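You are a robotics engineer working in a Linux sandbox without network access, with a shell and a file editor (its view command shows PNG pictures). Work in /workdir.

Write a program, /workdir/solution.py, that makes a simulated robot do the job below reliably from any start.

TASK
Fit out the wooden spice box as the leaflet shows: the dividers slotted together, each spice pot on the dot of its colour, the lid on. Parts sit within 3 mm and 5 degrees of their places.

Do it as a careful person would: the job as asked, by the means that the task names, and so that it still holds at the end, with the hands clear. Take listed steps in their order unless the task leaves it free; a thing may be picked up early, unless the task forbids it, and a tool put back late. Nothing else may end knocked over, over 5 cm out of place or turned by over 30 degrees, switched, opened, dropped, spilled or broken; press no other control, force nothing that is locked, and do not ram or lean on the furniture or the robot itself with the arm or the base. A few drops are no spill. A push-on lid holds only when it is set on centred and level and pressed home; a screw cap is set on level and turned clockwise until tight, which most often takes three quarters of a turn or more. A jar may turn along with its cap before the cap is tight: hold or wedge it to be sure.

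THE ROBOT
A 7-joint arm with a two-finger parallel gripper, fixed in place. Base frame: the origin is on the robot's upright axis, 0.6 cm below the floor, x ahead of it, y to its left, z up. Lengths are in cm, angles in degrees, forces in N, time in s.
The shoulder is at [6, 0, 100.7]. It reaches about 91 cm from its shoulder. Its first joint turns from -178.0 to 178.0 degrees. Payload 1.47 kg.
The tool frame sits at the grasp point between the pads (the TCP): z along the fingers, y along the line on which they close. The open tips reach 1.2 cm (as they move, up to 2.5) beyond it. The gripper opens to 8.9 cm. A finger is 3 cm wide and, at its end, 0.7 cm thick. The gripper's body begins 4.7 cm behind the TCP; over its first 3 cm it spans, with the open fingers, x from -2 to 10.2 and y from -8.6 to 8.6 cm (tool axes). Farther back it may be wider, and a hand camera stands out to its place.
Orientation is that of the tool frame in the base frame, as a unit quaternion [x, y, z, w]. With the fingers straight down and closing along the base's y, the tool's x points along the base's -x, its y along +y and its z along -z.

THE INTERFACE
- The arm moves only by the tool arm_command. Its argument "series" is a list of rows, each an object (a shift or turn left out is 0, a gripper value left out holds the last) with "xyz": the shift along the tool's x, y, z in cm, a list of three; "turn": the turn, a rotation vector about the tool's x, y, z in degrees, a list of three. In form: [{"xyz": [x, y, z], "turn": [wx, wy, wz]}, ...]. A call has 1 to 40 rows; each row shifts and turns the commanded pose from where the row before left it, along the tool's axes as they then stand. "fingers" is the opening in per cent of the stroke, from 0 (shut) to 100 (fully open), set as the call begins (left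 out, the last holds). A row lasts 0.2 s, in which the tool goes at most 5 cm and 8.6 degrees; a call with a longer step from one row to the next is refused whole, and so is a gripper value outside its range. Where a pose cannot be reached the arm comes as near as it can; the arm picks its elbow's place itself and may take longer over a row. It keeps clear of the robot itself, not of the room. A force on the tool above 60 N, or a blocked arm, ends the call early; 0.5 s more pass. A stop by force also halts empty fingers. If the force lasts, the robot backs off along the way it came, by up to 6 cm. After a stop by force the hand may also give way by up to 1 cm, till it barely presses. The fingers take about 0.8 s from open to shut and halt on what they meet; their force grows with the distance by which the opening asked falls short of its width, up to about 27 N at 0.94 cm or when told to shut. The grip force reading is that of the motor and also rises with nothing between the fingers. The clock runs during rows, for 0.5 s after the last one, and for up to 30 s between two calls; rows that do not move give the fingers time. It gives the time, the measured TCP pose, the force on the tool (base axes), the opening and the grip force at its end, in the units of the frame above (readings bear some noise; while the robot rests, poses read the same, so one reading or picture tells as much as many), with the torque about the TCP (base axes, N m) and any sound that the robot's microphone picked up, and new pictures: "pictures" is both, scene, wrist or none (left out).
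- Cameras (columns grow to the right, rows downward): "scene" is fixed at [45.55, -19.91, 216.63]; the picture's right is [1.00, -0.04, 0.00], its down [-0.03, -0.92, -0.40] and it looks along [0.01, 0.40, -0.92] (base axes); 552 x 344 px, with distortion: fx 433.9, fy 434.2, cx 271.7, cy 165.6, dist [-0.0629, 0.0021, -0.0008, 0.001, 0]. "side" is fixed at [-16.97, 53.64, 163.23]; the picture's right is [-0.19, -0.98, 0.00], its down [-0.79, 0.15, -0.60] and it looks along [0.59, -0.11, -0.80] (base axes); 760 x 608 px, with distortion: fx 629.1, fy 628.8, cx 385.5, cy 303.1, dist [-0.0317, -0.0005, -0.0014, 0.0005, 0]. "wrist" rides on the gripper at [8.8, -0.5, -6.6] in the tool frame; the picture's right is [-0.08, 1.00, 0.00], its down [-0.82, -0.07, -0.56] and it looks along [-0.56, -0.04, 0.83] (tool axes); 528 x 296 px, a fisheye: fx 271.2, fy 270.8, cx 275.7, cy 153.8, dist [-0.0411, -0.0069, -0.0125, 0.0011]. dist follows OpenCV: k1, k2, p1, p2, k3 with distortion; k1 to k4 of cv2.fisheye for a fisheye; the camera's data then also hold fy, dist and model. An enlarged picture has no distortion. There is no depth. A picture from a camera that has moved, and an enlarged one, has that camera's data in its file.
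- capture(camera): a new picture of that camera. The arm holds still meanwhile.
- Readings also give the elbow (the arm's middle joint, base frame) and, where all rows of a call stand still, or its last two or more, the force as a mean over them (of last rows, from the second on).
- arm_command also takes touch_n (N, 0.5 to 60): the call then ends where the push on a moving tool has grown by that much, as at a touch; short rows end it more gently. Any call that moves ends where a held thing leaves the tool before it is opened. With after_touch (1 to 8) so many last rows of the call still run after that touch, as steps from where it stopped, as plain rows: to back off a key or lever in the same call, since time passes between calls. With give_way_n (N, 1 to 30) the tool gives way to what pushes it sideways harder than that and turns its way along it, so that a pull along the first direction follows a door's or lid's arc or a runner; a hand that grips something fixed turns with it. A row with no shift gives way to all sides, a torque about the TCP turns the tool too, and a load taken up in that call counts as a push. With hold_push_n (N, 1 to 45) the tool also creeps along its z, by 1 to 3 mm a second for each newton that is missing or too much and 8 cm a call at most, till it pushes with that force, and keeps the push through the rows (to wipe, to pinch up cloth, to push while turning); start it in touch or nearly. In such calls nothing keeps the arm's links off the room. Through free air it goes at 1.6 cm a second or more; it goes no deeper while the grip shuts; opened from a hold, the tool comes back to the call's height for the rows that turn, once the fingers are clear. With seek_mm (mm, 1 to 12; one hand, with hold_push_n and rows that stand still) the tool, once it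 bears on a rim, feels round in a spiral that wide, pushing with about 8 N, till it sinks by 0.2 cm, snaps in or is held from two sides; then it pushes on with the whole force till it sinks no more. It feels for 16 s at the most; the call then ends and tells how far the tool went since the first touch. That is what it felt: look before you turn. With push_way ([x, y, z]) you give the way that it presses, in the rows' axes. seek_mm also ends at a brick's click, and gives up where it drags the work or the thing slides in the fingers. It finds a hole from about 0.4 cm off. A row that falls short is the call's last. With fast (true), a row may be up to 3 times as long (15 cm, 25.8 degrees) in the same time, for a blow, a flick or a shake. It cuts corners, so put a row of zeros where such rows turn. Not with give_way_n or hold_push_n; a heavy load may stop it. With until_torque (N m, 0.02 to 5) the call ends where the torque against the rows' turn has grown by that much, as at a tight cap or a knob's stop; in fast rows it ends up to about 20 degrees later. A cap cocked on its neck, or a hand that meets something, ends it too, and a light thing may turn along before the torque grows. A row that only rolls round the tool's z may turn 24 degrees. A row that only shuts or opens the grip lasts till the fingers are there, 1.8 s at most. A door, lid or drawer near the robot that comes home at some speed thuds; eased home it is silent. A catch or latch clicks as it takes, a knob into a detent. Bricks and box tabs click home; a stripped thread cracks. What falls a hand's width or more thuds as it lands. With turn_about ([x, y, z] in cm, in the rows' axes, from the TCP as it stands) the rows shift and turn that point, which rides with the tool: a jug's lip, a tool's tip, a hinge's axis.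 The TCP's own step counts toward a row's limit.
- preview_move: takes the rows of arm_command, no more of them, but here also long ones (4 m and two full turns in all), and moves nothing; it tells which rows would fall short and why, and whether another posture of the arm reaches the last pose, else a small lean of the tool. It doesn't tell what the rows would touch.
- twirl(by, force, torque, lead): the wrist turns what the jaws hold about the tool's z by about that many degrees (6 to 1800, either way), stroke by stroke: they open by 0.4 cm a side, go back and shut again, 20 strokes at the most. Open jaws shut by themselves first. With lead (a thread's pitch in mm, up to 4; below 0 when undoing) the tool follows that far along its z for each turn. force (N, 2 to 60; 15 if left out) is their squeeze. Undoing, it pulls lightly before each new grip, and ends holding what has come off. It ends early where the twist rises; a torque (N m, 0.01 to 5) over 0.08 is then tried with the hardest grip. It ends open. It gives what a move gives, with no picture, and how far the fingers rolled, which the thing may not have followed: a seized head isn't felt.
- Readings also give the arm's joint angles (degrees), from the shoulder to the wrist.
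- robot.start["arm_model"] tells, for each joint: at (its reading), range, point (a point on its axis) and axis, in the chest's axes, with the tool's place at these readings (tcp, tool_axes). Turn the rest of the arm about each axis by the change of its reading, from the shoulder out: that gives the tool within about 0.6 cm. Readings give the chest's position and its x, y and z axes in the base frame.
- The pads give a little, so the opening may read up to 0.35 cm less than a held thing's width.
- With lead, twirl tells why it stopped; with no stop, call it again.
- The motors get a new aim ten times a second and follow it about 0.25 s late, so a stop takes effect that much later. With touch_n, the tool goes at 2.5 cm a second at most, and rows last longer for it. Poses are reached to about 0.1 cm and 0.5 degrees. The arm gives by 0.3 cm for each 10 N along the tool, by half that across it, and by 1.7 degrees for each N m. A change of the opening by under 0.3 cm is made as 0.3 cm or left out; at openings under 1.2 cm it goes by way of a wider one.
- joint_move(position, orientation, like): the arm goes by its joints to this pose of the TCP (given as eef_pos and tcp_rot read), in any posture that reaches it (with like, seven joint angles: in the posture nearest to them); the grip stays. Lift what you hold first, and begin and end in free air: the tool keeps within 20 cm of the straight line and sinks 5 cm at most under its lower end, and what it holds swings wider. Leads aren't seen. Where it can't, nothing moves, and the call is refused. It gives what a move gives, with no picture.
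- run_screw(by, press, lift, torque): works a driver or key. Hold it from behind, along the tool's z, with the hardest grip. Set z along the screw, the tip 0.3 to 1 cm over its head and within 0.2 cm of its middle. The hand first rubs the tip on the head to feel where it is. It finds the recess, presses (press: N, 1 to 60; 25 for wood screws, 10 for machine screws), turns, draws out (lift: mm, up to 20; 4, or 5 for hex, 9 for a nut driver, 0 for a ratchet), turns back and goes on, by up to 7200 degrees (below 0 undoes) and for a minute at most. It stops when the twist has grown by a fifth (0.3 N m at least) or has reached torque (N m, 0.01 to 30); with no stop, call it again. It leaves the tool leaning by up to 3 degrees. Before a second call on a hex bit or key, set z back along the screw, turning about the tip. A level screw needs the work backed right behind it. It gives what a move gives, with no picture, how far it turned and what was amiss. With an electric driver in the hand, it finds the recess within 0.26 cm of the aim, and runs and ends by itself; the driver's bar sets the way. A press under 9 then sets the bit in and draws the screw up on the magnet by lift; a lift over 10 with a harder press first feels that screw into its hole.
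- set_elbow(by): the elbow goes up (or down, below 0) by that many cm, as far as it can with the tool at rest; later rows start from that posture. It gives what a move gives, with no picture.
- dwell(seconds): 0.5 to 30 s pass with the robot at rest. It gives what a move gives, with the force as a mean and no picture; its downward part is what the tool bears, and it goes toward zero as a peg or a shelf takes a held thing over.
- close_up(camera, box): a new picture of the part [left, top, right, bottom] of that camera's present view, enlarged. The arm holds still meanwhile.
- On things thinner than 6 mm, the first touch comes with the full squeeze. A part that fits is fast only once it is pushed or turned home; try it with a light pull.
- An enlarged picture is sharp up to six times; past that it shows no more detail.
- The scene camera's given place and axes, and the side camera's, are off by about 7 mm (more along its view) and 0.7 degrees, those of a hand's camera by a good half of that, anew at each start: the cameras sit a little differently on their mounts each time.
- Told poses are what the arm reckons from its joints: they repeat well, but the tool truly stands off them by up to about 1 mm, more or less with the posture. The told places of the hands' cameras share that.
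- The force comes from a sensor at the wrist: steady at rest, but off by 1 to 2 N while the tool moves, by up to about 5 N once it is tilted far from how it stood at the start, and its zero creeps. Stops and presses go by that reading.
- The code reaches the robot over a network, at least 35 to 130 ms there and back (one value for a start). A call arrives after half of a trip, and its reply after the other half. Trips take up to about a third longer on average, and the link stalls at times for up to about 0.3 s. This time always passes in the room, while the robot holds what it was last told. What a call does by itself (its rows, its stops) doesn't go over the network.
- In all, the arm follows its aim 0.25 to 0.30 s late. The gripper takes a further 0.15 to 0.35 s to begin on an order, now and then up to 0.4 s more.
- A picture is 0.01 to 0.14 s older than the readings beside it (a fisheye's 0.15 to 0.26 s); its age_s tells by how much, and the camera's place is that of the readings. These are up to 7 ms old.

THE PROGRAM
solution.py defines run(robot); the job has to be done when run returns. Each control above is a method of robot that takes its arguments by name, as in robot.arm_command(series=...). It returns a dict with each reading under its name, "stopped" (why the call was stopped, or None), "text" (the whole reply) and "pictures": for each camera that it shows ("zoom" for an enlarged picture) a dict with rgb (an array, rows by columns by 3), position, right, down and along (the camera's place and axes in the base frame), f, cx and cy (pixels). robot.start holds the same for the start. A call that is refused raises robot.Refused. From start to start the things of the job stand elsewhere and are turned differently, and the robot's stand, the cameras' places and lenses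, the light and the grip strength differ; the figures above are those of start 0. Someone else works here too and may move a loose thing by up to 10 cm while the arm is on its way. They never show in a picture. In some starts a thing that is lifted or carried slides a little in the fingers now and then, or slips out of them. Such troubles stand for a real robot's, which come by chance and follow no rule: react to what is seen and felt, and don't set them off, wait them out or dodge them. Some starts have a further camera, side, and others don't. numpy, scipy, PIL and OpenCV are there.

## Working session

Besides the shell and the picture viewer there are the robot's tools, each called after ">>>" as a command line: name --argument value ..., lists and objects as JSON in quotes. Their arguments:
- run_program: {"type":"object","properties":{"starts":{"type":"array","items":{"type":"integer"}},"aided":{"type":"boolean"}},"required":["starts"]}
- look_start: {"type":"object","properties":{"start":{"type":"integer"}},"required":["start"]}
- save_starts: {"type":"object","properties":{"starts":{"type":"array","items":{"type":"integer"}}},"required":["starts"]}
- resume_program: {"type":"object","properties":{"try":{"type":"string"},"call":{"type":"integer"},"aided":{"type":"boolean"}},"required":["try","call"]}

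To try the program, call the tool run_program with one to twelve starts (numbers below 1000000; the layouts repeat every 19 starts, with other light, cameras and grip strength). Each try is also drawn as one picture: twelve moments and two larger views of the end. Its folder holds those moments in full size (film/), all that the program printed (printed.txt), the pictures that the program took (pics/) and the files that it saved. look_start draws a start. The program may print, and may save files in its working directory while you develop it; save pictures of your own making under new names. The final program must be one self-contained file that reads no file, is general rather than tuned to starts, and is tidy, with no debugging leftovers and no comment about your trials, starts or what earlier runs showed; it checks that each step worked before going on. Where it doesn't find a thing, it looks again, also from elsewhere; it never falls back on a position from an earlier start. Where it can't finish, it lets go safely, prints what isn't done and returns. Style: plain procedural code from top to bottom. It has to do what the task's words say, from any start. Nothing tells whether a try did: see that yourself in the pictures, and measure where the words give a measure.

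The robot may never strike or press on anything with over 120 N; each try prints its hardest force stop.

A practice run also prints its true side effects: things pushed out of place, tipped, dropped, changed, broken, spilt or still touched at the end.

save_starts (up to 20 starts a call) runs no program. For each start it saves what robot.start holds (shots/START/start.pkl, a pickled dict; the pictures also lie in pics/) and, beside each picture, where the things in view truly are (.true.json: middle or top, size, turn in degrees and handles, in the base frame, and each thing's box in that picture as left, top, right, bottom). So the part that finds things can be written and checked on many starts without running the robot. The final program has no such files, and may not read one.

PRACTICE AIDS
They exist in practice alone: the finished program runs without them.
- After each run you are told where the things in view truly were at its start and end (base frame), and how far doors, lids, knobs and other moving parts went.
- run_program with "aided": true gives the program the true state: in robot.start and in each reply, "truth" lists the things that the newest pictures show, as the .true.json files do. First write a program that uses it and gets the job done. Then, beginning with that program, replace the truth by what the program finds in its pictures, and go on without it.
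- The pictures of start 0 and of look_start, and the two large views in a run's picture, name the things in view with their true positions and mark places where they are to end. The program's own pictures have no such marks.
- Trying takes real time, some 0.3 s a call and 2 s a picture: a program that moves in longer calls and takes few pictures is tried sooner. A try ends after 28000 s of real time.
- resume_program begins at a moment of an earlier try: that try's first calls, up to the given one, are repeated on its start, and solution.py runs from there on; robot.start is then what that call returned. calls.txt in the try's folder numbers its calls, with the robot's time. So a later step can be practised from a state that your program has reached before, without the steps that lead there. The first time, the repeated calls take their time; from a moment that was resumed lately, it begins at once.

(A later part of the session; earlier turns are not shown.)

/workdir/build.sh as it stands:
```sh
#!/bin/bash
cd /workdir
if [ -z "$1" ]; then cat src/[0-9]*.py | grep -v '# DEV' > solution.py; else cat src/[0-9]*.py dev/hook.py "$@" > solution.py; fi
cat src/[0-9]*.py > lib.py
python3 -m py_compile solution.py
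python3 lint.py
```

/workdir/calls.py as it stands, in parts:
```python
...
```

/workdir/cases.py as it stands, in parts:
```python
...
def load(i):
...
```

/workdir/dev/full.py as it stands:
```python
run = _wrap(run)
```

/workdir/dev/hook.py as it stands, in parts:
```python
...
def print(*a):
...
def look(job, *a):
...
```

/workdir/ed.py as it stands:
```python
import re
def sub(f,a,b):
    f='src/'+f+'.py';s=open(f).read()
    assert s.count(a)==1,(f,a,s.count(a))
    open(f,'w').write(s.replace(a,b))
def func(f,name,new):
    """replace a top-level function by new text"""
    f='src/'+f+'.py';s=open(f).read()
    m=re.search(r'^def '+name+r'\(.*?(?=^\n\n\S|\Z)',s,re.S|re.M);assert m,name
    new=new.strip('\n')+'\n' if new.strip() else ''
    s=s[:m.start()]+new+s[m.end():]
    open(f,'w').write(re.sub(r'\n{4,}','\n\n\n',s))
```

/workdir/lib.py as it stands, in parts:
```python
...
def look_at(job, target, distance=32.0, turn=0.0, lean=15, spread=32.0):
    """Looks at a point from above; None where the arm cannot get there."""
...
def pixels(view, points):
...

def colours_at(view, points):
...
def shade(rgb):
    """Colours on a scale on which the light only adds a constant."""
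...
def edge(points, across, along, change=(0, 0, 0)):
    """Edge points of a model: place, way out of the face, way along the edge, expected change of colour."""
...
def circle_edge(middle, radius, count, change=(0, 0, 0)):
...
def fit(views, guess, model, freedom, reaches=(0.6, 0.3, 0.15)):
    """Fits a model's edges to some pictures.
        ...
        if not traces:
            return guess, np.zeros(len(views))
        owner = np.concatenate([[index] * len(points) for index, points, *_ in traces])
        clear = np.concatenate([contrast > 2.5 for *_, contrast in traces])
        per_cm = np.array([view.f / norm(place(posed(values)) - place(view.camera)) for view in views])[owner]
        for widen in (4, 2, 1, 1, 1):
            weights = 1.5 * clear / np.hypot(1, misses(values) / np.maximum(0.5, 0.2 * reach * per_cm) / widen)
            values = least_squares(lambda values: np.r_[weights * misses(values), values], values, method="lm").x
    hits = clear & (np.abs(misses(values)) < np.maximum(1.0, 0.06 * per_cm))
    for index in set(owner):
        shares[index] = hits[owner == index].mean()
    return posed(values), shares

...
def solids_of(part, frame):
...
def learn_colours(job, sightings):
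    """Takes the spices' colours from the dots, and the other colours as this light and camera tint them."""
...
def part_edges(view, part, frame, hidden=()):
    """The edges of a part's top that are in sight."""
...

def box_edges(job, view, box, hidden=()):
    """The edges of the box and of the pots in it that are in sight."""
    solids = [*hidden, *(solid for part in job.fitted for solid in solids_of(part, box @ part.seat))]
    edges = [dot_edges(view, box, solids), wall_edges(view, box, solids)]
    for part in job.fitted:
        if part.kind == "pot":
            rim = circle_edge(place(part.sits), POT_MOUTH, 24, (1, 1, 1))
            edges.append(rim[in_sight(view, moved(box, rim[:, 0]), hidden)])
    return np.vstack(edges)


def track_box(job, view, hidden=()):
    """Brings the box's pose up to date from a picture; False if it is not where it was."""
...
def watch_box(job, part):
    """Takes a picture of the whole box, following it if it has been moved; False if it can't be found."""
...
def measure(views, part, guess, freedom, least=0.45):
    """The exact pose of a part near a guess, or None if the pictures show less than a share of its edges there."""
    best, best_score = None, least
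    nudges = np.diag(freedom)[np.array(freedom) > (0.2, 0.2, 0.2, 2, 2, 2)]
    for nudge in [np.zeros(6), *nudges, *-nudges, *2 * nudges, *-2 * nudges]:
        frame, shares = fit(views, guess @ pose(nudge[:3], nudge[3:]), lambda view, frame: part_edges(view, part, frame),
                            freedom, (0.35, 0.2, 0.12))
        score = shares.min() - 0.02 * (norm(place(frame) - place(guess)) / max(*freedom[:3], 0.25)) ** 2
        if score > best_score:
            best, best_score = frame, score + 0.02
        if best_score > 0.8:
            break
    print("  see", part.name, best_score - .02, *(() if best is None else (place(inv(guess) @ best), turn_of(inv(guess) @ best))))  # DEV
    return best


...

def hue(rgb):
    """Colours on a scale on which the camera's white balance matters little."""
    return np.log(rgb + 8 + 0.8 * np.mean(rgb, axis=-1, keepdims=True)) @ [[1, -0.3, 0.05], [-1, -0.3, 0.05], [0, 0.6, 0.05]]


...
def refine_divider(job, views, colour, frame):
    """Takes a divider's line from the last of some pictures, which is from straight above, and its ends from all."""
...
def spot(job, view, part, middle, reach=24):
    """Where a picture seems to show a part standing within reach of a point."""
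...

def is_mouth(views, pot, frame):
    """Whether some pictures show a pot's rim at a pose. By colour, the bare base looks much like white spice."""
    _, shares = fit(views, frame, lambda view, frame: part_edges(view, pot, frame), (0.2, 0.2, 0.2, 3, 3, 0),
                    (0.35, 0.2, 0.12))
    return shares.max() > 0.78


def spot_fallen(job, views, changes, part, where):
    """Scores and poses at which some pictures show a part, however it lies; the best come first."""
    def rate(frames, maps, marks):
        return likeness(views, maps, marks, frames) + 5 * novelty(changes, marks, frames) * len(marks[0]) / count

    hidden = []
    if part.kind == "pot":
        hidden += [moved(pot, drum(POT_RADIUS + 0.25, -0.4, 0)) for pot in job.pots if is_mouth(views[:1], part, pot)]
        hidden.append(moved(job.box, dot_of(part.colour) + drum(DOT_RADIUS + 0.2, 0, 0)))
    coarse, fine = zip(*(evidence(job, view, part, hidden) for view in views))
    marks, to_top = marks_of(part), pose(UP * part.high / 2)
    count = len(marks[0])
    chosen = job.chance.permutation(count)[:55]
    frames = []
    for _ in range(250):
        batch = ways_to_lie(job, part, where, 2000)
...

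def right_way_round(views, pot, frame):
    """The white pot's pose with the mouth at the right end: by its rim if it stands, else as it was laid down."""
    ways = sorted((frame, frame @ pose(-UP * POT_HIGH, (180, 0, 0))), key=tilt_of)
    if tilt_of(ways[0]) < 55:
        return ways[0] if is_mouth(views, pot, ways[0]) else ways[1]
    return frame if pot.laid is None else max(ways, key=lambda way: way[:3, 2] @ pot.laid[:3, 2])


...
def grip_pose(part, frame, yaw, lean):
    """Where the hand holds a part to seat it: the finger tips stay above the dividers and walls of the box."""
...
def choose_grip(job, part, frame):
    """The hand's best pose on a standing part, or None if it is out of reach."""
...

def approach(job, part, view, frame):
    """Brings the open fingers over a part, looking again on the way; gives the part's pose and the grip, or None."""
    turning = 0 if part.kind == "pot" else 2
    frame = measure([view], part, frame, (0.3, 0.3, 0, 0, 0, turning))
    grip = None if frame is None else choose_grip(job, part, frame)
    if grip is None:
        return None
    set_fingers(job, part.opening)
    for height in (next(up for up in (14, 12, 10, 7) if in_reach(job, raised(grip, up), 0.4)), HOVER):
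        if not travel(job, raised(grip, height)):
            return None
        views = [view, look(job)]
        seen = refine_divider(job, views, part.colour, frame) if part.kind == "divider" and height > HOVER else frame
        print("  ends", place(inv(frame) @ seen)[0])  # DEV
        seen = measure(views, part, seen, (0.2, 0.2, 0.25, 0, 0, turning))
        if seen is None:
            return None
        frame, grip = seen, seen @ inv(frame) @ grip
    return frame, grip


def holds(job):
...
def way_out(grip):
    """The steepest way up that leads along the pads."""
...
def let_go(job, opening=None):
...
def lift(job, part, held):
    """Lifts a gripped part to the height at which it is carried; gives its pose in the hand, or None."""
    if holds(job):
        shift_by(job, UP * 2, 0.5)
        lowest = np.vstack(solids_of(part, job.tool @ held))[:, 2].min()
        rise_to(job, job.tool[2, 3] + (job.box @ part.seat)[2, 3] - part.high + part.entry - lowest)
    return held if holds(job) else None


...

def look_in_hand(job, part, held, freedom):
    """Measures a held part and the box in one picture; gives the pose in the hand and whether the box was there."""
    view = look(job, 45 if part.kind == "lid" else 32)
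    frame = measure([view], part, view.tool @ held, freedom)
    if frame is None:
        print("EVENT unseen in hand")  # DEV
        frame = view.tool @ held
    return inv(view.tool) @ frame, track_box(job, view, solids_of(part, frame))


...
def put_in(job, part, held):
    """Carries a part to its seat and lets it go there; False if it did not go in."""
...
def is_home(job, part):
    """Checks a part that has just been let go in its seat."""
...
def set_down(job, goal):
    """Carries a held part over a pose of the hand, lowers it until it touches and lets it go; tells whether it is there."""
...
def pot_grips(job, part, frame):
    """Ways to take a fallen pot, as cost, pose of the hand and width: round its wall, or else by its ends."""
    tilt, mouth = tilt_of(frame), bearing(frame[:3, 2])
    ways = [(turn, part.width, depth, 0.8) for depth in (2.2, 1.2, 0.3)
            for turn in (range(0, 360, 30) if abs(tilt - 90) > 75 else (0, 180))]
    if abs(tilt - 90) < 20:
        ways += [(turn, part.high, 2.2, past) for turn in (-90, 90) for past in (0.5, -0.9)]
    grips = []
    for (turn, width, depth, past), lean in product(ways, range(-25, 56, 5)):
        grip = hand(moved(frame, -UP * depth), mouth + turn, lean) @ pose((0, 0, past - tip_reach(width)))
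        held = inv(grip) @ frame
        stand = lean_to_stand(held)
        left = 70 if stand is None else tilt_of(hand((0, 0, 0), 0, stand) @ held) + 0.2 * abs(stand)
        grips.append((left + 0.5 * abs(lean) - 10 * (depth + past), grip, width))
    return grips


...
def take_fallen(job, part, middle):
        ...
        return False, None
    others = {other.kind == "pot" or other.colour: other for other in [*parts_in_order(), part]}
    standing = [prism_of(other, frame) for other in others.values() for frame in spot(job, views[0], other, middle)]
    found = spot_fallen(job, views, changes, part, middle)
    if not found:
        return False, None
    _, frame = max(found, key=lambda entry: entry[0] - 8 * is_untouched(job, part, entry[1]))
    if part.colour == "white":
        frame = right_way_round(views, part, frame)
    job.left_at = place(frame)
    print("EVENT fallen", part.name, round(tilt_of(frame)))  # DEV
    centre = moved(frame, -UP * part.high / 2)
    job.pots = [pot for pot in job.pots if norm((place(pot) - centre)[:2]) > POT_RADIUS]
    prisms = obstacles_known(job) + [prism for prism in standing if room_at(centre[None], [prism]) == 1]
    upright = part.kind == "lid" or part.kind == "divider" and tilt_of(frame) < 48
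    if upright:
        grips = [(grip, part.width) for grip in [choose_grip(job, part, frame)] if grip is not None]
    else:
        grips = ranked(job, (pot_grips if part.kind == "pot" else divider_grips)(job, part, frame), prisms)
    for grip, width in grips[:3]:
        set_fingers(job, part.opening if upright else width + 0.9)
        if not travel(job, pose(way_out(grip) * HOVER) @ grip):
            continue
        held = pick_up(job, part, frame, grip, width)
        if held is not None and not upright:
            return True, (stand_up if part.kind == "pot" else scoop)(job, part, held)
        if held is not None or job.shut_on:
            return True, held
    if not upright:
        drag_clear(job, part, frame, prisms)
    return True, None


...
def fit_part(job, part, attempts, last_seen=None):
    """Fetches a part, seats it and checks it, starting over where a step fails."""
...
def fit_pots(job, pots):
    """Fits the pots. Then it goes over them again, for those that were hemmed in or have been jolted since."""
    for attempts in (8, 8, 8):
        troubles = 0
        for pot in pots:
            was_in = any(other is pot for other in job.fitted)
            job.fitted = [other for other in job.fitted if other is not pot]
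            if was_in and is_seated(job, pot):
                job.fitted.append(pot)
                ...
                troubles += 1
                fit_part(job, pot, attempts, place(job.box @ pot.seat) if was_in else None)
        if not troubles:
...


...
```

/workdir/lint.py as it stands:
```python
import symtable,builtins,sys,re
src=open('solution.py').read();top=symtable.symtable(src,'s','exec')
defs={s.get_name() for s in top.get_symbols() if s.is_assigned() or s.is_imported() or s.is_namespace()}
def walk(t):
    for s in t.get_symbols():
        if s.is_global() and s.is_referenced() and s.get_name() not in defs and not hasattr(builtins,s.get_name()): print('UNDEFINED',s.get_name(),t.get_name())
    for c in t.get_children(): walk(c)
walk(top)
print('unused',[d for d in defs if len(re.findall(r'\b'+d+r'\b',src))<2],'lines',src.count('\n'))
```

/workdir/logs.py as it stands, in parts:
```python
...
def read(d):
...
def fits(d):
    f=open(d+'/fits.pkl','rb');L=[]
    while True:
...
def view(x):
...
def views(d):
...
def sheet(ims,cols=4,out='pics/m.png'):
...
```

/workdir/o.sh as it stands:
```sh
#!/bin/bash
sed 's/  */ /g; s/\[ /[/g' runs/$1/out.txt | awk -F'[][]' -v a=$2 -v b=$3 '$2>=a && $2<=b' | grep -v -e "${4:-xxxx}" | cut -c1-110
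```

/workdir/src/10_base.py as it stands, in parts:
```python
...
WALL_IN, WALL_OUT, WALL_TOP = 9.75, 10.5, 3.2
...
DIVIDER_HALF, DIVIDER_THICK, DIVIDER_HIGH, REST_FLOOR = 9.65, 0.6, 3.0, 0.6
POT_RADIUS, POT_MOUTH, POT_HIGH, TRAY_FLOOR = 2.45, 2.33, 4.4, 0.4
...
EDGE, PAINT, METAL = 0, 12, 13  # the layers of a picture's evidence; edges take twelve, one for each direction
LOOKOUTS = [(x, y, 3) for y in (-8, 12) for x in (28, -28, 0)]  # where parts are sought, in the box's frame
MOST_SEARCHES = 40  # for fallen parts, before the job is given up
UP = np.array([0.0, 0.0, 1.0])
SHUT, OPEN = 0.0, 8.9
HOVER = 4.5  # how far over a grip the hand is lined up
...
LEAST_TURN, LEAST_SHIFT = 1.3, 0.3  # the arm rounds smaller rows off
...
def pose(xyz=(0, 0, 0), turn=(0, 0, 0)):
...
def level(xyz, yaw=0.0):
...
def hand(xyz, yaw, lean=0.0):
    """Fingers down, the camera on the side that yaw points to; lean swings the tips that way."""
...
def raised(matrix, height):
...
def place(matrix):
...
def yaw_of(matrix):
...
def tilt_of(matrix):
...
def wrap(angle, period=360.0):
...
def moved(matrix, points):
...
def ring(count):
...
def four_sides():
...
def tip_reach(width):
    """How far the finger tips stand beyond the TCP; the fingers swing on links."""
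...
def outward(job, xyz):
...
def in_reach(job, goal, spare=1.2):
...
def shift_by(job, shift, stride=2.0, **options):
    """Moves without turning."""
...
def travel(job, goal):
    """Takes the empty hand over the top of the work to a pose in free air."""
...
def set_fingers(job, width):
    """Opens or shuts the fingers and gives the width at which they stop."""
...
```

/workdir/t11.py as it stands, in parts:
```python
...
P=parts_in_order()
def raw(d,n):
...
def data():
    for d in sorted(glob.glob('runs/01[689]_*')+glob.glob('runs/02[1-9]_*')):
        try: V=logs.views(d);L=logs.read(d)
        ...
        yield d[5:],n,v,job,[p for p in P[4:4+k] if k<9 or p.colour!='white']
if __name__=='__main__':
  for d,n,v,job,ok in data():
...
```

```bash
cd /workdir; cat > /tmp/e.py <<'EOF'
from ed import *
func('60_recover','scoop','''
def pinch_up(job, part, corner):
    """Takes a divider that lies across a corner of the box: one finger pins it while the other tips up its top edge."""
    heading, opening = outward(job, place(job.box)), 2.7
    grip = min((corner @ pose(turn=(0, -45, 0)) @ hand((opening / 2 - 0.5, 0, tip_reach(opening) - 0.95), turn)
                for turn in (-90, 90)), key=lambda grip: abs(wrap(yaw_of(grip) - heading)))
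    set_fingers(job, opening)
    way = way_out(grip)
    if travel(job, pose(way * HOVER) @ grip):
        shift_by(job, -way * HOVER, LEAST_SHIFT, touch_n=4)
    if norm(place(job.tool) - place(grip)) < 0.5:
        set_fingers(job, SHUT)
        print("  pinch", job.readings["width"], job.readings["force"])  # DEV
        shift_by(job, 2 * UP, LEAST_SHIFT)
        set_fingers(job, SHUT)
        job.holding, job.taken_at = part.width, job.tool
    print("EVENT scoop", job.readings["width"])  # DEV
    held = lift(job, part, inv(grip_pose(part, pose((-1, 0, 0)), 0, 0)))
    if held is None:
        let_go(job, opening)
    return held


def turn_up(job, part, held):
    """Lays a divider that is held flat across a corner of the box, and takes it again by its faces."""
    def laying(corner):
        flat = corner @ pose(UP * DIVIDER_THICK / 2, (0, -90, 0))
        return max((flat @ level((0, 0, 0), turn) @ inv(held) for turn in (-90, 90)), key=tilt_of)

    def cost(corner):
        aside = abs(wrap(yaw_of(corner) - outward(job, place(job.box))))
        return abs(aside - 80) - 200 * in_reach(job, raised(laying(corner), 9), 0.6)

    corner = min((job.box @ side @ level((0, 0, 0), 45) @ pose((8.7, 0, WALL_TOP)) for side in four_sides()), key=cost)
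    return pinch_up(job, part, corner) if set_down(job, laying(corner)) else None
''')
sub('60_recover','else scoop)','else turn_up)')
EOF
PYTHONPATH=. python3 /tmp/e.py; cat > dev/x.py <<'EOF'
def test(job,parts):
    part=parts[0]
    held=pinch_up(job,part,job.box@level((0,0,0),135)@pose((8.7,0,WALL_TOP)))
    if held is not None: print(put_in(job,part,held), is_home(job,part))
    else: look(job)
EOF
python3 res.py 019_start27 213 dev/x.py
```

```text
unused ['_views'] lines 1605
```

>>> resume_program --try "019_start27" --call 226 --aided true

```text
start 27: the program ran to its end; ended at 566 s after 30 calls; force stops 0; side effects: none; picture: runs/021_start27/film.png
truly, at the start (base frame, cm): wooden spice box middle [63.5, 24.6, 75.6], turned -48.0 degrees; pale divider middle [71.8, -11.2, 75.7], turned 128.0 degrees; dark divider middle [74.5, -9.2, 75.7], turned 128.0 degrees; pale divider middle [77.1, -7.1, 75.7], turned 128.0 degrees; dark divider middle [79.8, -5.0, 75.7], turned 128.0 degrees; yellow spice pot middle [54.5, 45.5, 76.2], turned 51.0 degrees; red spice pot middle [42.5, 57.6, 76.2], turned 155.0 degrees; green spice pot middle [41.4, 31.8, 76.2], turned 174.0 degrees; black spice pot middle [42.4, 43.6, 76.2], turned 83.0 degrees; white spice pot middle [48.9, 51.7, 76.2], turned -17.0 degrees; brown spice pot middle [31.8, 42.7, 76.2], turned 40.0 degrees; pink spice pot middle [37.7, 48.0, 76.2], turned 143.0 degrees; orange spice pot middle [46.8, 38.4, 76.2], turned 71.0 degrees; purple spice pot middle [38.0, 37.2, 76.2], turned -30.0 degrees; spice box lid middle [89.4, 9.5, 76.8], turned -48.0 degrees; white parts tray middle [43.0, 44.5, 74.3], turned -48.0 degrees
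truly, at the end (base frame, cm): wooden spice box middle [64.1, 25.0, 75.6], turned -49.0 degrees; pale divider middle [61.6, 22.8, 75.9], turned 131.0 degrees; dark divider middle [74.4, -9.2, 75.7], turned 128.0 degrees; pale divider middle [66.6, 27.2, 75.9], turned 131.0 degrees; dark divider middle [62.0, 27.5, 75.9], turned -139.0 degrees; yellow spice pot middle [54.5, 45.5, 76.2], turned 51.0 degrees; red spice pot middle [42.5, 57.6, 76.2], turned 155.0 degrees; green spice pot middle [41.4, 31.8, 76.2], turned 174.0 degrees; black spice pot middle [42.4, 43.6, 76.2], turned 83.0 degrees; white spice pot middle [48.9, 51.7, 76.2], turned -17.0 degrees; brown spice pot middle [31.8, 42.7, 76.2], turned 40.0 degrees; pink spice pot middle [37.7, 48.0, 76.2], turned 143.0 degrees; orange spice pot middle [46.8, 38.4, 76.2], turned 71.0 degrees; purple spice pot middle [38.0, 37.2, 76.2], turned -30.0 degrees; spice box lid middle [89.4, 9.5, 76.8], turned -48.0 degrees; white parts tray middle [43.0, 44.5, 74.3], turned -48.0 degrees
```

```bash
cd /workdir; ./o.sh 021_start27 0 40; python3 calls.py 021_start27 1 16 'dark d'
```

```text
[1] !! ['taken']
[8] pinch 0.95 [-0.4, 0.5, 8.9]
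[10] EVENT scoop 0.59
[13] see left dark divider 0.792 [-0.51 -0.04 0. ] [-0. 0. -0.3]
[13] box 0.976 [0.3 -0.12 0. ] 0.21
[15] see left dark divider 0.625 [-0. -0. 0.] [-0. 0. -0.13]
[15] box 0.975 [-0.08 0. 0. ] 0.003
[15] off 0.17 [0. -0.12 4.68] [-0.32 0.17 -0.19]
[17] see left dark divider 0.594 [-0. 0. 0.] [-0. -0. 0.01]
[17] box 0.983 [-0.01 -0. 0. ] -0.003
[17] off 0.061 [-0.01 0.05 4.71] [-0.28 -0.05 0.04]
[18] down 3.815 [0.0, -0.1, 0.1] [0.02, -0.01, 0.02]
[20] EVENT rubbed left dark divider 0.635
[26] press -0.091 [-2.1, -1.5, 10.8]
[30] box 0.992 [-0. 0.6 0. ] -0.527
[30] see left dark divider 0.931 [0.25 -0.01 0. ] [0. 0. 0.11]
[30] True True
2 0 [-13.4,1.5,9.9] F [0.2,-0.1,-0.1] 3.67  ('[-7.3,7.4,3.5]', 90, 176.0)
3 3 finge30.3 [-13.5,1.5,9.9] F [0.2,-0.1,-0.2] 2.68  ('[-7.3,7.4,3.5]', 90, 176.0)
4 2 [-13.4,1.4,14.2] F [0.1,0.0,-0.1] 2.68  ('[-7.3,7.4,3.5]', 90, 176.0)
5 11 [-3.8,3.7,14.2] F [-0.2,0.1,0.2] 2.68  ('[-7.3,7.4,3.5]', 90, 176.0)
6 6 [-3.9,3.8,8.0] F [0.1,0.2,0.2] 2.68  ('[-7.3,7.4,3.5]', 90, 176.0)
7 15 touch4 [-6.2,6.0,4.9] F [0.1,0.1,0.1] 2.68  ('[-7.3,7.4,3.5]', 90, 176.0)
8 3 finge0.0 [-6.1,6.2,5.7] F [-0.4,0.5,8.9] 0.95  ('[-7.7,7.8,4.1]', 67, 177.0)
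9 6 [-6.1,6.0,6.9] F [0.0,-0.1,-0.2] 0.59  ('[-7.5,7.5,5.0]', 46, 176.0)
10 3 finge0.0 [-6.2,6.0,6.9] F [0.0,0.0,-0.2] 0.59  ('[-7.5,7.5,5.0]', 46, 176.0)
11 4 [-6.2,6.0,8.9] F [0.2,0.2,-0.4] 0.59  ('[-7.5,7.5,7.0]', 46, 176.0)
12 17 [-3.7,-3.9,8.6] F [0.4,0.0,-0.2] 0.59  ('[-3.7,-3.8,5.9]', 1, -139.0)
14 6 [-3.4,0.5,8.3] F [0.1,-0.3,-0.2] 0.59  ('[-3.3,0.5,5.6]', 1, -138.0)
16 5 [-3.5,0.5,8.4] F [0.3,-0.1,-0.3] 0.59  ('[-3.5,0.5,5.6]', 0, -138.0)
```

```bash
cd /workdir; ./build.sh dev/full.py; cat > /tmp/t.py <<'EOF'
from t11 import *
import lib
d='runs/020_start1008'
ns=[int(l.split()[0]) for l in open(d+'/calls.txt') if 'close_up' in l]
B=level((62.0,21.6,75.3),-37);job=NS(fitted=P[:8],table=74.5)
S=[]
for n in ns[1:7]:
    v=raw(d,n);b,s=fit([v],B,dot_edges,(3,3,3,2,2,5),(1.2,.6,.3,.2));S.append((v,b))
learn_colours(job,S);job.box=B
for n,mid in ((247,(39,41,75)),(272,place(B)),(295,place(B))):
    v=raw(d,n);F=spot(job,v,P[8],np.array(mid));print(n,[place(f) for f in F])
    for f in F: measure([v],P[8],f,(.3,.3,0,0,0,0),.1)
for n in (250,253): measure([raw(d,n)],P[8],level((39.8,55,79.4)),(.3,.3,.3,0,0,0),.1)
for n in (275,278): measure([raw(d,n)],P[8],level((62.1,21.6,79.7)),(.3,.3,.3,0,0,0),.1)
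EOF
PYTHONPATH=. python3 /tmp/t.py; for c in white pink; do grep -h "see $c pot" runs/01[1368]_*/out.txt | awk '{printf "%s ", $5}' | tr ' ' '\n' | sort -n | head -20 | tr '\n' ' '; echo; done
```

```text
unused ['_views'] lines 1590
0.43 0.43 0.43 0.43 0.43 0.43 0.43 0.43 0.43 0.43 0.43 0.43 0.43 0.43 0.43 0.43 0.451 0.456 0.465 0.483 
0.467 0.523 0.591 0.613 0.653 0.677 0.713 0.745 0.75 0.778 0.791 0.847 0.848 0.849 0.852 0.861 0.899 0.902 0.903 0.906 Traceback (most recent call last):
  File "/tmp/t.py", line 1, in <module>
    from t11 import *
  File "/workdir/t11.py", line 1, in <module>
    import logs,glob,json,cv2,numpy as np,pickle
  File "/workdir/logs.py", line 7, in <module>
    import cv2, numpy as np
ModuleNotFoundError: No module named 'cv2'
```

```bash
cd /workdir; PYTHONPATH=.:$PYTHONPATH python3 /tmp/t.py; for r in runs/01[1368]_*; do echo ${r:5} $(grep -h "see white pot" $r/out.txt | awk '{printf "%.2f ", $5}'); done
```

```text
  pots 7 [0.06, 0.1, 0.06, 0.02, 0.04, 0.05, 0.15]
247 [array([39.5 , 55.38, 79.3 ])]
  see white pot 0.8255185675211509 [-0.1  -0.16  0.  ] [0. 0. 0.]
  pots 8 [0.03, 0.08, 0.13, 0.07, 0.07, 0.01, 0.02, 0.09]
272 [array([62. , 22.1, 79.3])]
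  see white pot 0.5333388712272329 [-0.18 -0.06  0.  ] [0. 0. 0.]
  pots 8 [0.03, 0.09, 0.12, 0.06, 0.01, 0.06, 0.03, 0.27]
295 [array([61.88, 22.1 , 79.3 ])]
  see white pot 0.45197990323820714 [-0.17  0.02  0.  ] [0. 0. 0.]
  see white pot 0.578335394810835 [ 0.21  0.41 -0.24] [0. 0. 0.]
  see white pot 0.5412362405223159 [0.51 0.21 0.37] [0. 0. 0.]
  see white pot 0.919864422552006 [-0.37 -0.25 -0.4 ] [0. 0. 0.]
  see white pot 0.8475439634234923 [-0.35 -0.18 -0.19] [0. 0. 0.]
011_start0
011_start1
011_start3 1.00 0.75 0.79 1.00
011_start4 1.00 0.82 0.96 0.82 1.00 1.00
011_start5 0.94 0.93 0.92 1.00
011_start6
013_start6
016_start1 0.79 0.54 0.65 0.75 0.76 1.00 1.00
016_start10 0.90 0.90 0.70 0.61 1.00 1.00
016_start11 0.93 0.89 0.85 0.86 1.00 1.00
016_start12 0.99 0.99 0.68 0.99 1.00 0.94 1.00 1.00 1.00
016_start2 1.00 0.48 0.63 0.77 0.80 1.00 1.00
016_start3 0.99 0.80 0.71 0.81 1.00 1.00
016_start4 0.93 0.93 0.82 0.94 0.94 1.00 1.00
016_start5 0.99 1.00 0.97 0.96 1.00 1.00
016_start7 0.95 0.78 0.77 0.88 1.00 1.00
016_start9 0.92 0.84 0.55 0.95 0.98 1.00 1.00
018_start13
018_start14 0.73 0.69 0.55 0.91 1.00 1.00
018_start15 0.63 0.59 0.57 0.98 1.00 1.00 0.73 0.74 1.00 1.00
018_start16 0.76 0.71 0.55 0.50 0.43 0.43 0.43 0.43 0.43 0.43 0.47 0.43 0.43 0.43 0.46 0.43 0.43 0.43 0.43 0.43 0.43
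018_start17 1.00 0.92 0.78 0.92 0.90 1.00 1.00
018_start18 0.45 0.43 0.99 0.51 0.50 1.00 0.97 0.85 0.97 1.00 1.00 1.00 1.00 1.00
```

```bash
cd /workdir; cat > t12.py <<'EOF'
from t11 import *
import os
def sets():
    if os.path.exists('/tmp/pots.pkl'): return pickle.load(open('/tmp/pots.pkl','rb'))
    S=[]
    for d in sorted(glob.glob('runs/01[689]_*')+glob.glob('runs/02[2-9]_*')):
        if not os.path.exists(d+'/fits.pkl'): continue
        L=logs.read(d);seen=set()
        for x in logs.fits(d):
            if x.part and x.part.colour in('white','pink') and x.by in('approach','look_in_hand') and x.n not in seen and len(seen)<12:
                seen.add(x.n)
                T=[t for t in L[x.n][2].get('truth',[]) if t['name'].startswith(x.part.colour+' spice')]
                if not T or T[0]['tilt']>8: continue
                v=logs.view(x);v.rgb=np.uint8(v.rgb);S.append((d[5:].replace('_start',''),x.n,x.by,x.part.colour,v,level(np.add(T[0]['centre'],(0,0,2.2)))))
    for n in (247,250,253):
        v=raw('runs/020_start1008',n);F=measure([v],P[8],level((39.8,55,79.4)),(.3,.3,.3,0,0,0),.1);v.rgb=np.uint8(v.rgb);S.append(('1008',n,'approach','white',v,F))
    for n in (272,295):
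        v=raw('runs/020_start1008',n);v.rgb=np.uint8(v.rgb);S.append(('1008',n,'approach','white',v,level((61.8,22.1,79.5))))
    pickle.dump(S,open('/tmp/pots.pkl','wb'));return S
if __name__=='__main__':
    R=[]
    for d,n,by,c,v,F in sets():
        v=NS(**{**vars(v),'rgb':np.float32(v.rgb)})
        G,s=fit([v],F,lambda v,f:part_edges(v,P[8],f),(.2,.2,0,0,0,0),(.35,.2,.12))
        p=pixels(v,place(F));r=3.6*v.f/norm(place(F)-place(v.camera));k=120/r
        im=cv2.warpAffine(np.uint8(v.rgb[...,::-1]),np.array([[k,0,120-k*p[0]],[0,k,120-k*p[1]]]),(240,240),flags=cv2.INTER_CUBIC)
        im=np.uint8(np.clip((im-np.median(im))*2.+140,0,255))
        for q in pixels(v,moved(G,ring(12)*POT_MOUTH)): cv2.circle(im,tuple(np.int32((q-p)*k+120.5)),1,(0,0,255),-1)
        cv2.putText(im,f'{d} {n} {s[0]:.2f} {norm(place(G)-place(F)):.2f}',(3,12),0,.45,(255,0,0),1);R.append((s[0],im))
    R.sort(key=lambda r:r[0]);print(len(R));logs.sheet([r[1] for r in R[:21]],7)
EOF
python3 t12.py
```

```text
  see white pot 0.793263841860775 [-0.37  0.22  0.  ] [0. 0. 0.]
  see white pot 0.578335394810835 [ 0.21  0.41 -0.24] [0. 0. 0.]
  see white pot 0.5412362405223159 [0.51 0.21 0.37] [0. 0. 0.]
180
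```

View /workdir/pics/m.png

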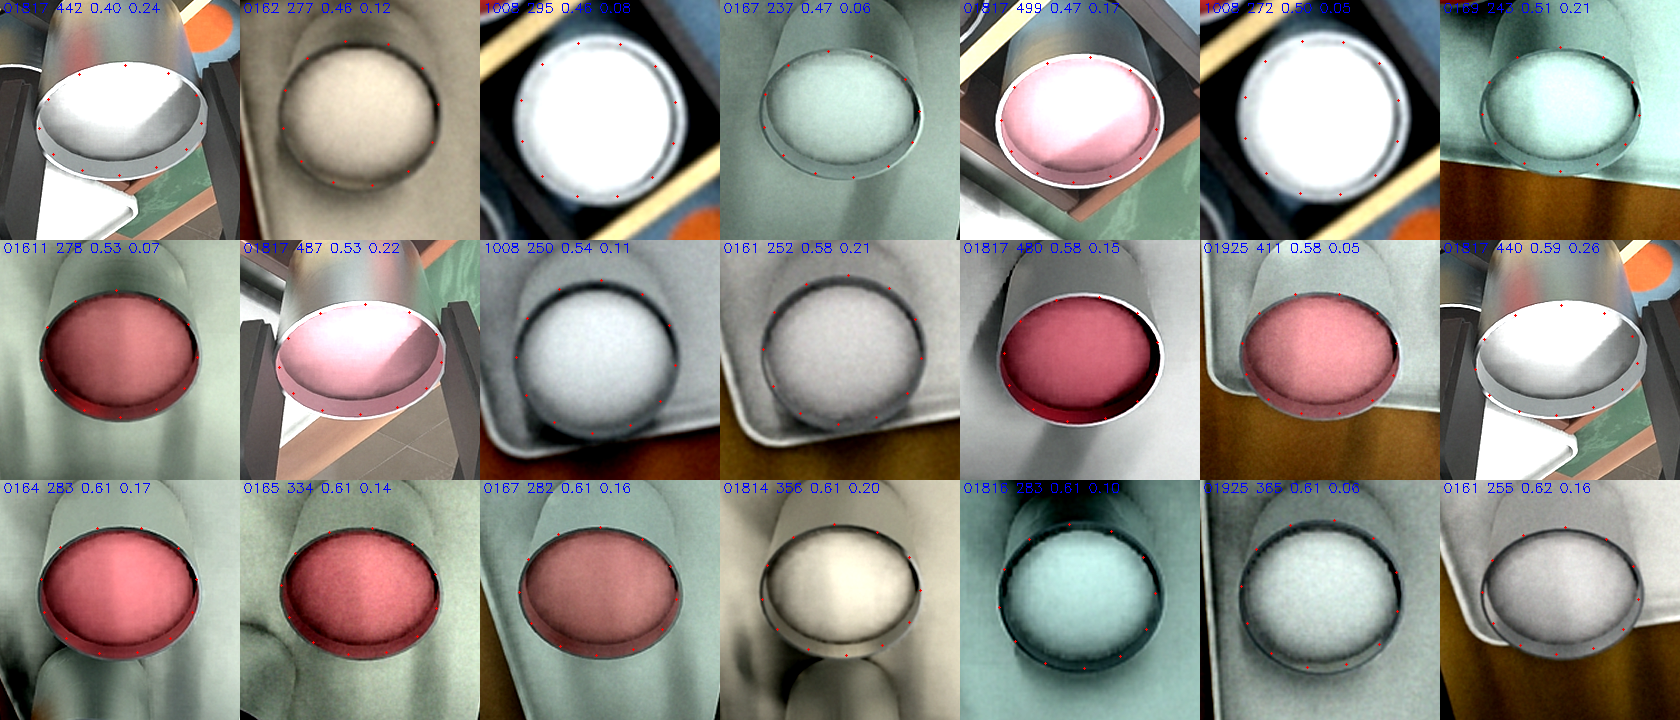

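```bash
cd /workdir; cat > /tmp/e.py <<'EOF'
from ed import *
sub('20_see','np.maximum(1.0, 0.06 * per_cm)','np.maximum(1.0, reach / 2 * per_cm)')
EOF
PYTHONPATH=. python3 /tmp/e.py; ./build.sh dev/full.py; cat > t13.py <<'EOF'
from t12 import *
def ups():
    if os.path.exists('/tmp/ups.pkl'): return pickle.load(open('/tmp/ups.pkl','rb'))
    S=[]
    for d in sorted(glob.glob('runs/01[489]_*')):
        try: L=logs.read(d);V=logs.views(d)
        except Exception: continue
        X=[]
        for n,(v,j) in V.items():
            for t in L[n][2].get('truth',[]):
                if 'pot' in t['name'] and t.get('tilt',0)>172:
                    F=level(np.add(t['centre'],(0,0,2.2)));loc=moved(inv(v['camera']),place(F));e=place(v['camera'])-place(F)
                    if norm(loc[:2])<.45*loc[2] and e[2]>.7*norm(e): X.append((n,F))
        for n,F in X[::max(1,len(X)//14)]:
            v=logs.at(d,n)[0];v.rgb=np.uint8(v.rgb);S.append((d[5:].replace('_start',''),n,'up','white',v,F))
    pickle.dump(S,open('/tmp/ups.pkl','wb'));return S
def groove(v,F):
    rs=np.arange(1.2,2.61,.07)
    pr=shade(colours_at(v,moved(F,ring(96)[:,None]*rs[:,None]))).mean(-1).reshape(24,4,-1).mean(1)
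    dep=np.minimum(np.maximum.accumulate(pr,1),np.maximum.accumulate(pr[:,::-1],1)[:,::-1])-pr
    return np.median(dep[:,:-4].max(1))
if __name__=='__main__':
    rng=np.random.default_rng(0);R={}
    S=[s for s in sets() if s[3]=='white']
    for d,n,by,c,v,F in S+ups()+[(d,n,'none',c,v,F@pose(ring(9)[rng.integers(9)]*rng.uniform(1.5,6))) for d,n,by,c,v,F in S if by=='approach']:
        v=NS(**{**vars(v),'rgb':np.float32(v.rgb)});r=[]
        for re in ((.35,.2,.12),(.35,.24),(.4,.3)):
            G,s=fit([v],F,lambda v,f:part_edges(v,P[8],f),(.2,.2,0,0,0,0),re);r.append(s[0])
        R.setdefault(by,[]).append(r+[groove(v,F),norm(place(F)-place(v.camera))])
    for k,r in R.items(): print(k,len(r));print(np.percentile(r,(0,5,20,50,80,95,100),axis=0).T)
EOF
python3 t13.py
```

```text
unused ['_views'] lines 1590
approach 73
[[ 0.46  0.51  0.65  0.89  1.    1.    1.  ]
 [ 0.46  0.58  0.69  0.9   1.    1.    1.  ]
 [ 0.46  0.61  0.76  0.92  1.    1.    1.  ]
 [ 0.01  0.2   0.28  0.36  0.46  0.53  0.7 ]
 [13.96 14.55 15.54 23.59 36.48 37.65 45.01]]
look_in_hand 26
[[ 0.4   0.62  0.75  0.88  0.98  1.    1.  ]
 [ 0.67  0.77  0.81  0.89  1.    1.    1.  ]
 [ 0.69  0.78  0.81  0.88  0.98  1.    1.  ]
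 [ 0.27  0.28  0.42  0.46  0.49  0.52  0.56]
 [10.64 11.1  11.64 12.11 12.35 12.64 12.77]]
up 39
[[ 0.12  0.18  0.29  0.39  0.46  0.53  0.57]
 [ 0.14  0.18  0.28  0.42  0.51  0.54  0.64]
 [ 0.18  0.19  0.32  0.44  0.53  0.58  0.71]
 [ 0.    0.    0.    0.    0.02  0.04  0.12]
 [15.17 16.37 32.88 34.83 35.94 36.39 36.53]]
none 73
[[ 0.1   0.13  0.2   0.29  0.42  0.59  0.72]
 [ 0.1   0.16  0.25  0.31  0.39  0.48  0.54]
 [ 0.11  0.19  0.27  0.36  0.43  0.52  0.61]
 [ 0.    0.    0.    0.01  0.04  0.07  0.29]
 [12.22 14.19 16.29 24.62 36.29 38.31 46.37]]
```

```bash
cd /workdir; cat > t14.py <<'EOF'
from t13 import *
R={}
for d,n,by,c,v,F in sets():
    v=NS(**{**vars(v),'rgb':np.float32(v.rgb)})
    if groove(v,F)<.22: print(d,n,c,round(groove(v,F),2),pixels(v,place(F)))
for d in sorted(glob.glob('runs/01[68]_*')):
    X={}
    for x in logs.fits(d):
        if x.part and x.part.kind=='pot' and x.by=='approach' and x.n==x.ns[-1] and x.share>X.get(x.n,NS(share=.45)).share: X[x.n]=x
    for x in X.values(): R.setdefault(x.part.colour,[]).append((x.share,groove(logs.view(x),x.pose)))
for k,r in R.items(): print(k,len(r),*np.percentile(r,(0,5,20,50),axis=0).T)
EOF
python3 t14.py
```

```text
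0163 241 white 0.21 [259.85 213.08]
0167 231 white 0.19 [255.62 170.98]
01814 395 pink 0.19 [195.93 409.67]
01918 1657 white 0.21 [246.85 238.2 ]
01919 527 white 0.18 [181.49 268.04]
1008 272 white 0.03 [253.69 258.69]
1008 295 white 0.01 [254.79 256.94]
yellow 59 [0.5  0.68 0.86 1.  ] [0.21 0.29 0.34 0.42]
red 56 [0.76 0.97 1.   1.  ] [0.18 0.29 0.35 0.43]
green 61 [0.46 0.49 0.99 1.  ] [0.02 0.04 0.36 0.45]
black 51 [0.99 1.   1.   1.  ] [0.23 0.29 0.37 0.43]
white 61 [0.49 0.53 0.69 0.88] [0.01 0.06 0.24 0.38]
brown 51 [0.47 0.72 1.   1.  ] [0.05 0.23 0.34 0.45]
pink 54 [0.68 0.75 0.91 1.  ] [0.19 0.34 0.43 0.51]
orange 57 [0.79 0.86 1.   1.  ] [0.25 0.3  0.36 0.41]
purple 45 [0.74 0.92 1.   1.  ] [0.31 0.34 0.38 0.47]
```

```bash
cd /workdir; cat > /tmp/e.py <<'EOF'
from ed import *
func('45_fallen','is_mouth','')
sub('40_parts','def hue(rgb):','''def is_mouth(view, frame):
    """Whether a picture shows a pot's mouth at a pose: unlike the bare base, it has a dark groove round the spice."""
    points = ring(96)[:, None] * np.arange(1.2, POT_RADIUS + 0.16, 0.07)[:, None]
    spokes = shade(colours_at(view, moved(frame, points))).reshape(24, 4, -1, 3).mean(axis=(1, 3))
    banks = np.minimum(np.maximum.accumulate(spokes, axis=1), np.maximum.accumulate(spokes[:, ::-1], axis=1)[:, ::-1])
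    print("  groove", np.median((banks - spokes)[:, :-4].max(axis=1)))  # DEV
    return np.median((banks - spokes)[:, :-4].max(axis=1)) > 0.11


def hue(rgb):''')
sub('40_parts','def box_edges(','''def rim_edge(top, count):
    """The outside of a pot's rim, which stands out against the dark inside of the box."""
    return circle_edge(top, POT_RADIUS + 0.03, count, (-1, -1, -1))


def box_edges(''')
sub('40_parts','rim = circle_edge(place(part.sits), POT_MOUTH, 24, (1, 1, 1))','rim = rim_edge(place(part.sits), 24)')
sub('45_fallen','if is_mouth(views[:1], part, pot)]','if is_mouth(views[0], pot)]')
func('45_fallen','right_way_round','''
def right_way_round(job, pot, frame):
    """The white pot's pose with the mouth at the right end: from near by if it stands, else as it was laid down."""
    ways = sorted((frame, frame @ pose(-UP * POT_HIGH, (180, 0, 0))), key=tilt_of)
    view = look_at(job, place(ways[0]), 22) if tilt_of(ways[0]) < 55 else None
    if view:
        return ways[0] if is_mouth(view, ways[0]) else ways[1]
    return frame if pot.laid is None else max(ways, key=lambda way: way[:3, 2] @ pot.laid[:3, 2])
''')
sub('60_recover','right_way_round(views, part, frame)','right_way_round(job, part, frame)')
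sub('60_recover','for depth in (2.2, 1.2, 0.3)','for depth in (0.3, 1.2, 2.2, 3.2, 4.1)')
sub('60_recover','- 10 * (depth + past), grip','+ 10 * (abs(depth - 2.2) - past), grip')
func('50_handle','approach','''
def approach(job, part, view, frame):
    """Brings the open fingers over a part, looking again on the way; gives the part's pose and the grip, or None."""
    turning, least = (0, 0.25) if part.kind == "pot" else (2, 0.45)
    frame = measure([view], part, frame, (0.3, 0.3, 0, 0, 0, turning), least)
    grip = None if frame is None else choose_grip(job, part, frame)
    if grip is None:
        return None
    set_fingers(job, part.opening)
    for height in (next(up for up in (14, 12, 10, 7) if in_reach(job, raised(grip, up), 0.4)), HOVER):
        if not travel(job, raised(grip, height)):
            return None
        views = [view, look(job)]
        seen = refine_divider(job, views, part.colour, frame) if part.kind == "divider" and height > HOVER else frame
        seen = measure(views, part, seen, (0.2, 0.2, 0.25, 0, 0, turning), least)
        if seen is None or part.kind == "pot" and not is_mouth(views[-1], seen):
            return None
        frame, grip = seen, seen @ inv(frame) @ grip
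    return frame, grip
''')
func('50_handle','is_seated','''
def shows_seated(job, view, part):
    """Whether a picture of the box shows a divider or a pot in its seat."""
    seat = job.box @ part.seat
    if part.kind == "divider":
        frame = measure([view], part, seat, (0.3, 0.3, 0, 0, 0, 2))
        return frame is not None and abs(place(inv(seat) @ frame)[1]) < 0.25
    frame, (share,) = fit([view], seat, lambda view, frame: rim_edge((0, 0, 0), 72), (0.3, 0.3, 0, 0, 0, 0), FINE)
    part.sits = inv(job.box) @ frame
    print("  seated", part.name, share, norm(place(frame) - place(seat)))  # DEV
    return share > 0.65 and norm(place(frame) - place(seat)) < 0.22


def is_seated(job, part):
    """Checks a divider or a pot in the last picture of the box and, in doubt, from near by."""
    if shows_seated(job, job.overview, part):
        return True
    print("EVENT doubt", part.name)  # DEV
    seat = job.box @ part.seat
    view = look_at(job, place(seat), 24, lean=22)
    return view is not None and track_box(job, view, solids_of(part, seat)) and shows_seated(job, view, part)
''')
sub('40_parts','''        frame, shares = fit(views, guess @ pose(nudge[:3], nudge[3:]), lambda view, frame: part_edges(view, part, frame),
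                            freedom, (0.35, 0.2, 0.12))''','''        start = guess @ pose(nudge[:3], nudge[3:])
        frame, shares = fit(views, start, lambda view, frame: part_edges(view, part, frame), freedom, FINE)''')
sub('10_base','LOOKOUTS =','FINE = (0.35, 0.2, 0.12)  # how far from their places the edges of a part are sought, round by round\nLOOKOUTS =')
sub('80_begin','''        if holds(job):
            print("EVENT put back", part.name)  # DEV
            set_down(job, job.taken_at)
        job.holding = None
        watch_box(job, part)
''','''        blocked = holds(job)
        if blocked:
            print("EVENT put back", part.name)  # DEV
            set_down(job, job.taken_at)
        job.holding = None
        watch_box(job, part)
        if blocked and part.kind == "pot":
            break
''')
sub('80_begin','for attempts in (8, 8, 8):','for _ in range(4):')
sub('80_begin','fit_part(job, pot, attempts,','fit_part(job, pot, 8,')
EOF
PYTHONPATH=. python3 /tmp/e.py; cat > dev/x.py <<'EOF'
def test(job,parts):
    part=parts[0];job.holding=None
    watch_box(job,part)
    print(fit_part(job,part,6,place(job.box@P_(parts))))
def P_(parts): return pose((0,-6.5,0))
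EOF
python3 res.py 019_start18 305 dev/x.py
```

```text
unused ['_views'] lines 1627
```

>>> resume_program --try "019_start18" --call 304 --aided true

```text
start 18: the program ran to its end; ended at 764 s after 100 calls; force stops 0; side effects: none; picture: runs/022_start18/film.png
truly, at the start (base frame, cm): wooden spice box middle [55.2, 31.2, 76.1], turned -45.0 degrees; pale divider middle [65.4, 1.7, 76.2], turned -46.0 degrees; dark divider middle [70.3, 6.5, 76.2], turned -46.0 degrees; pale divider middle [67.9, 4.1, 76.2], turned 134.0 degrees; dark divider middle [63.0, -0.6, 76.2], turned 134.0 degrees; yellow spice pot middle [26.0, 44.2, 76.7], turned 139.0 degrees; red spice pot middle [31.5, 49.9, 76.7], turned 160.0 degrees; green spice pot middle [29.3, 56.5, 76.7], turned -122.0 degrees; black spice pot middle [36.3, 55.9, 76.7], turned 92.0 degrees; white spice pot middle [43.2, 50.6, 76.7], turned 8.0 degrees; brown spice pot middle [36.5, 44.9, 76.7], turned 11.0 degrees; pink spice pot middle [34.4, 63.3, 76.7], turned -97.0 degrees; orange spice pot middle [31.9, 40.8, 76.7], turned -171.0 degrees; purple spice pot middle [20.3, 49.7, 76.7], turned 46.0 degrees; spice box lid middle [83.9, 17.0, 77.4], turned -46.0 degrees; white parts tray middle [32.8, 50.5, 74.8], turned -49.0 degrees
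truly, at the end (base frame, cm): wooden spice box middle [55.0, 31.2, 76.1], turned -45.0 degrees; pale divider middle [52.6, 28.8, 76.4], turned -45.0 degrees; dark divider middle [52.6, 33.5, 76.4], turned 45.0 degrees; pale divider middle [57.4, 33.6, 76.4], turned 135.0 degrees; dark divider middle [57.4, 28.8, 76.4], turned -135.0 degrees; yellow spice pot middle [54.9, 40.7, 77.1], turned 163.0 degrees; red spice pot middle [59.7, 35.9, 77.1], turned -163.0 degrees; green spice pot middle [64.5, 31.2, 77.1], turned -80.0 degrees; black spice pot middle [50.2, 36.0, 77.1], turned 114.0 degrees; white spice pot middle [55.0, 31.2, 77.1], turned 65.0 degrees; brown spice pot middle [59.7, 26.5, 77.1], turned -7.0 degrees; pink spice pot middle [34.4, 63.3, 76.7], turned -97.0 degrees; orange spice pot middle [31.9, 40.8, 76.7], turned -171.0 degrees; purple spice pot middle [20.3, 49.7, 76.7], turned 46.0 degrees; spice box lid middle [83.9, 17.0, 77.4], turned -46.0 degrees; white parts tray middle [32.8, 50.5, 74.8], turned -49.0 degrees
```

```bash
cd /workdir; ./o.sh 022_start18 0 400 'dividers\|groove\| box \|pots' | head -60
```

```text
[1] !! ['taken']
[4] PART brown pot 0 542.6
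[21] fallen 16.0/0.0/0.0t179 9.2/1.4/0.0t94 7.7/3.7/0.0t42 6.3/1.6/0.0t97
[21] EVENT fallen brown pot 179
[26] reach 0.103
[27] grip 4.88 [0.35 -0.01 5.55] 5.0 [0.3, 0.4, -0.3]
[29] EVENT stand 58 116
[33] set down True 0.004 [-17.4, 30.3, 7.9, 119.1, 102.5, 40.9, -145.2]
[38] PART brown pot 1 628.7
[57] fallen 14.0/0.1/0.0t90
[57] EVENT fallen brown pot 90
[62] reach 0.122
[63] grip 4.88 [1.92 -0. 0.6 ] 25.0 [0.4, 0.3, 0.0]
[65] EVENT stand 58 7
[69] set down True 0.045 [-36.7, 39.6, 30.7, 113.7, 88.6, 31.6, -144.6]
[74] PART brown pot 2 719.8
[77] see brown pot 0.997 [-0.03 -0.1 0. ] [0. 0. 0.]
[80] see brown pot 0.994 [-0. -0.03 0.13] [0. 0. 0.]
[83] see brown pot 0.999 [0.02 0.02 0.06] [0. 0. 0.]
[85] reach 0.033
[86] grip 4.88 [0.01 -0. 1.22] 0.0 [0.3, 0.5, -0.1]
[90] see brown pot 0.999 [0.02 0.03 0.06] [-0. 0. 0.]
[90] off 0.183 [-0.06 0.16 5.67] [-0.07 -0.03 0.21]
[92] see brown pot 1.0 [-0. 0. -0.] [-0. -0. 0.]
[92] off 0.114 [0.05 0.08 5.58] [-0.12 -0.04 0.42]
[94] see brown pot 1.0 [0. -0. 0.] [-0. -0. -0.]
[94] off 0.105 [-0.07 0.04 5.57] [0.28 0.1 0.12]
[95] down 0.035 [0.2, 0.7, 0.1] [-0.09, 0.03, 0.0]
[100] seated brown pot 1.0 0.07
[100] True
```

```bash
cd /workdir; ./build.sh dev/full.py
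```

```text
unused ['_views'] lines 1612
```

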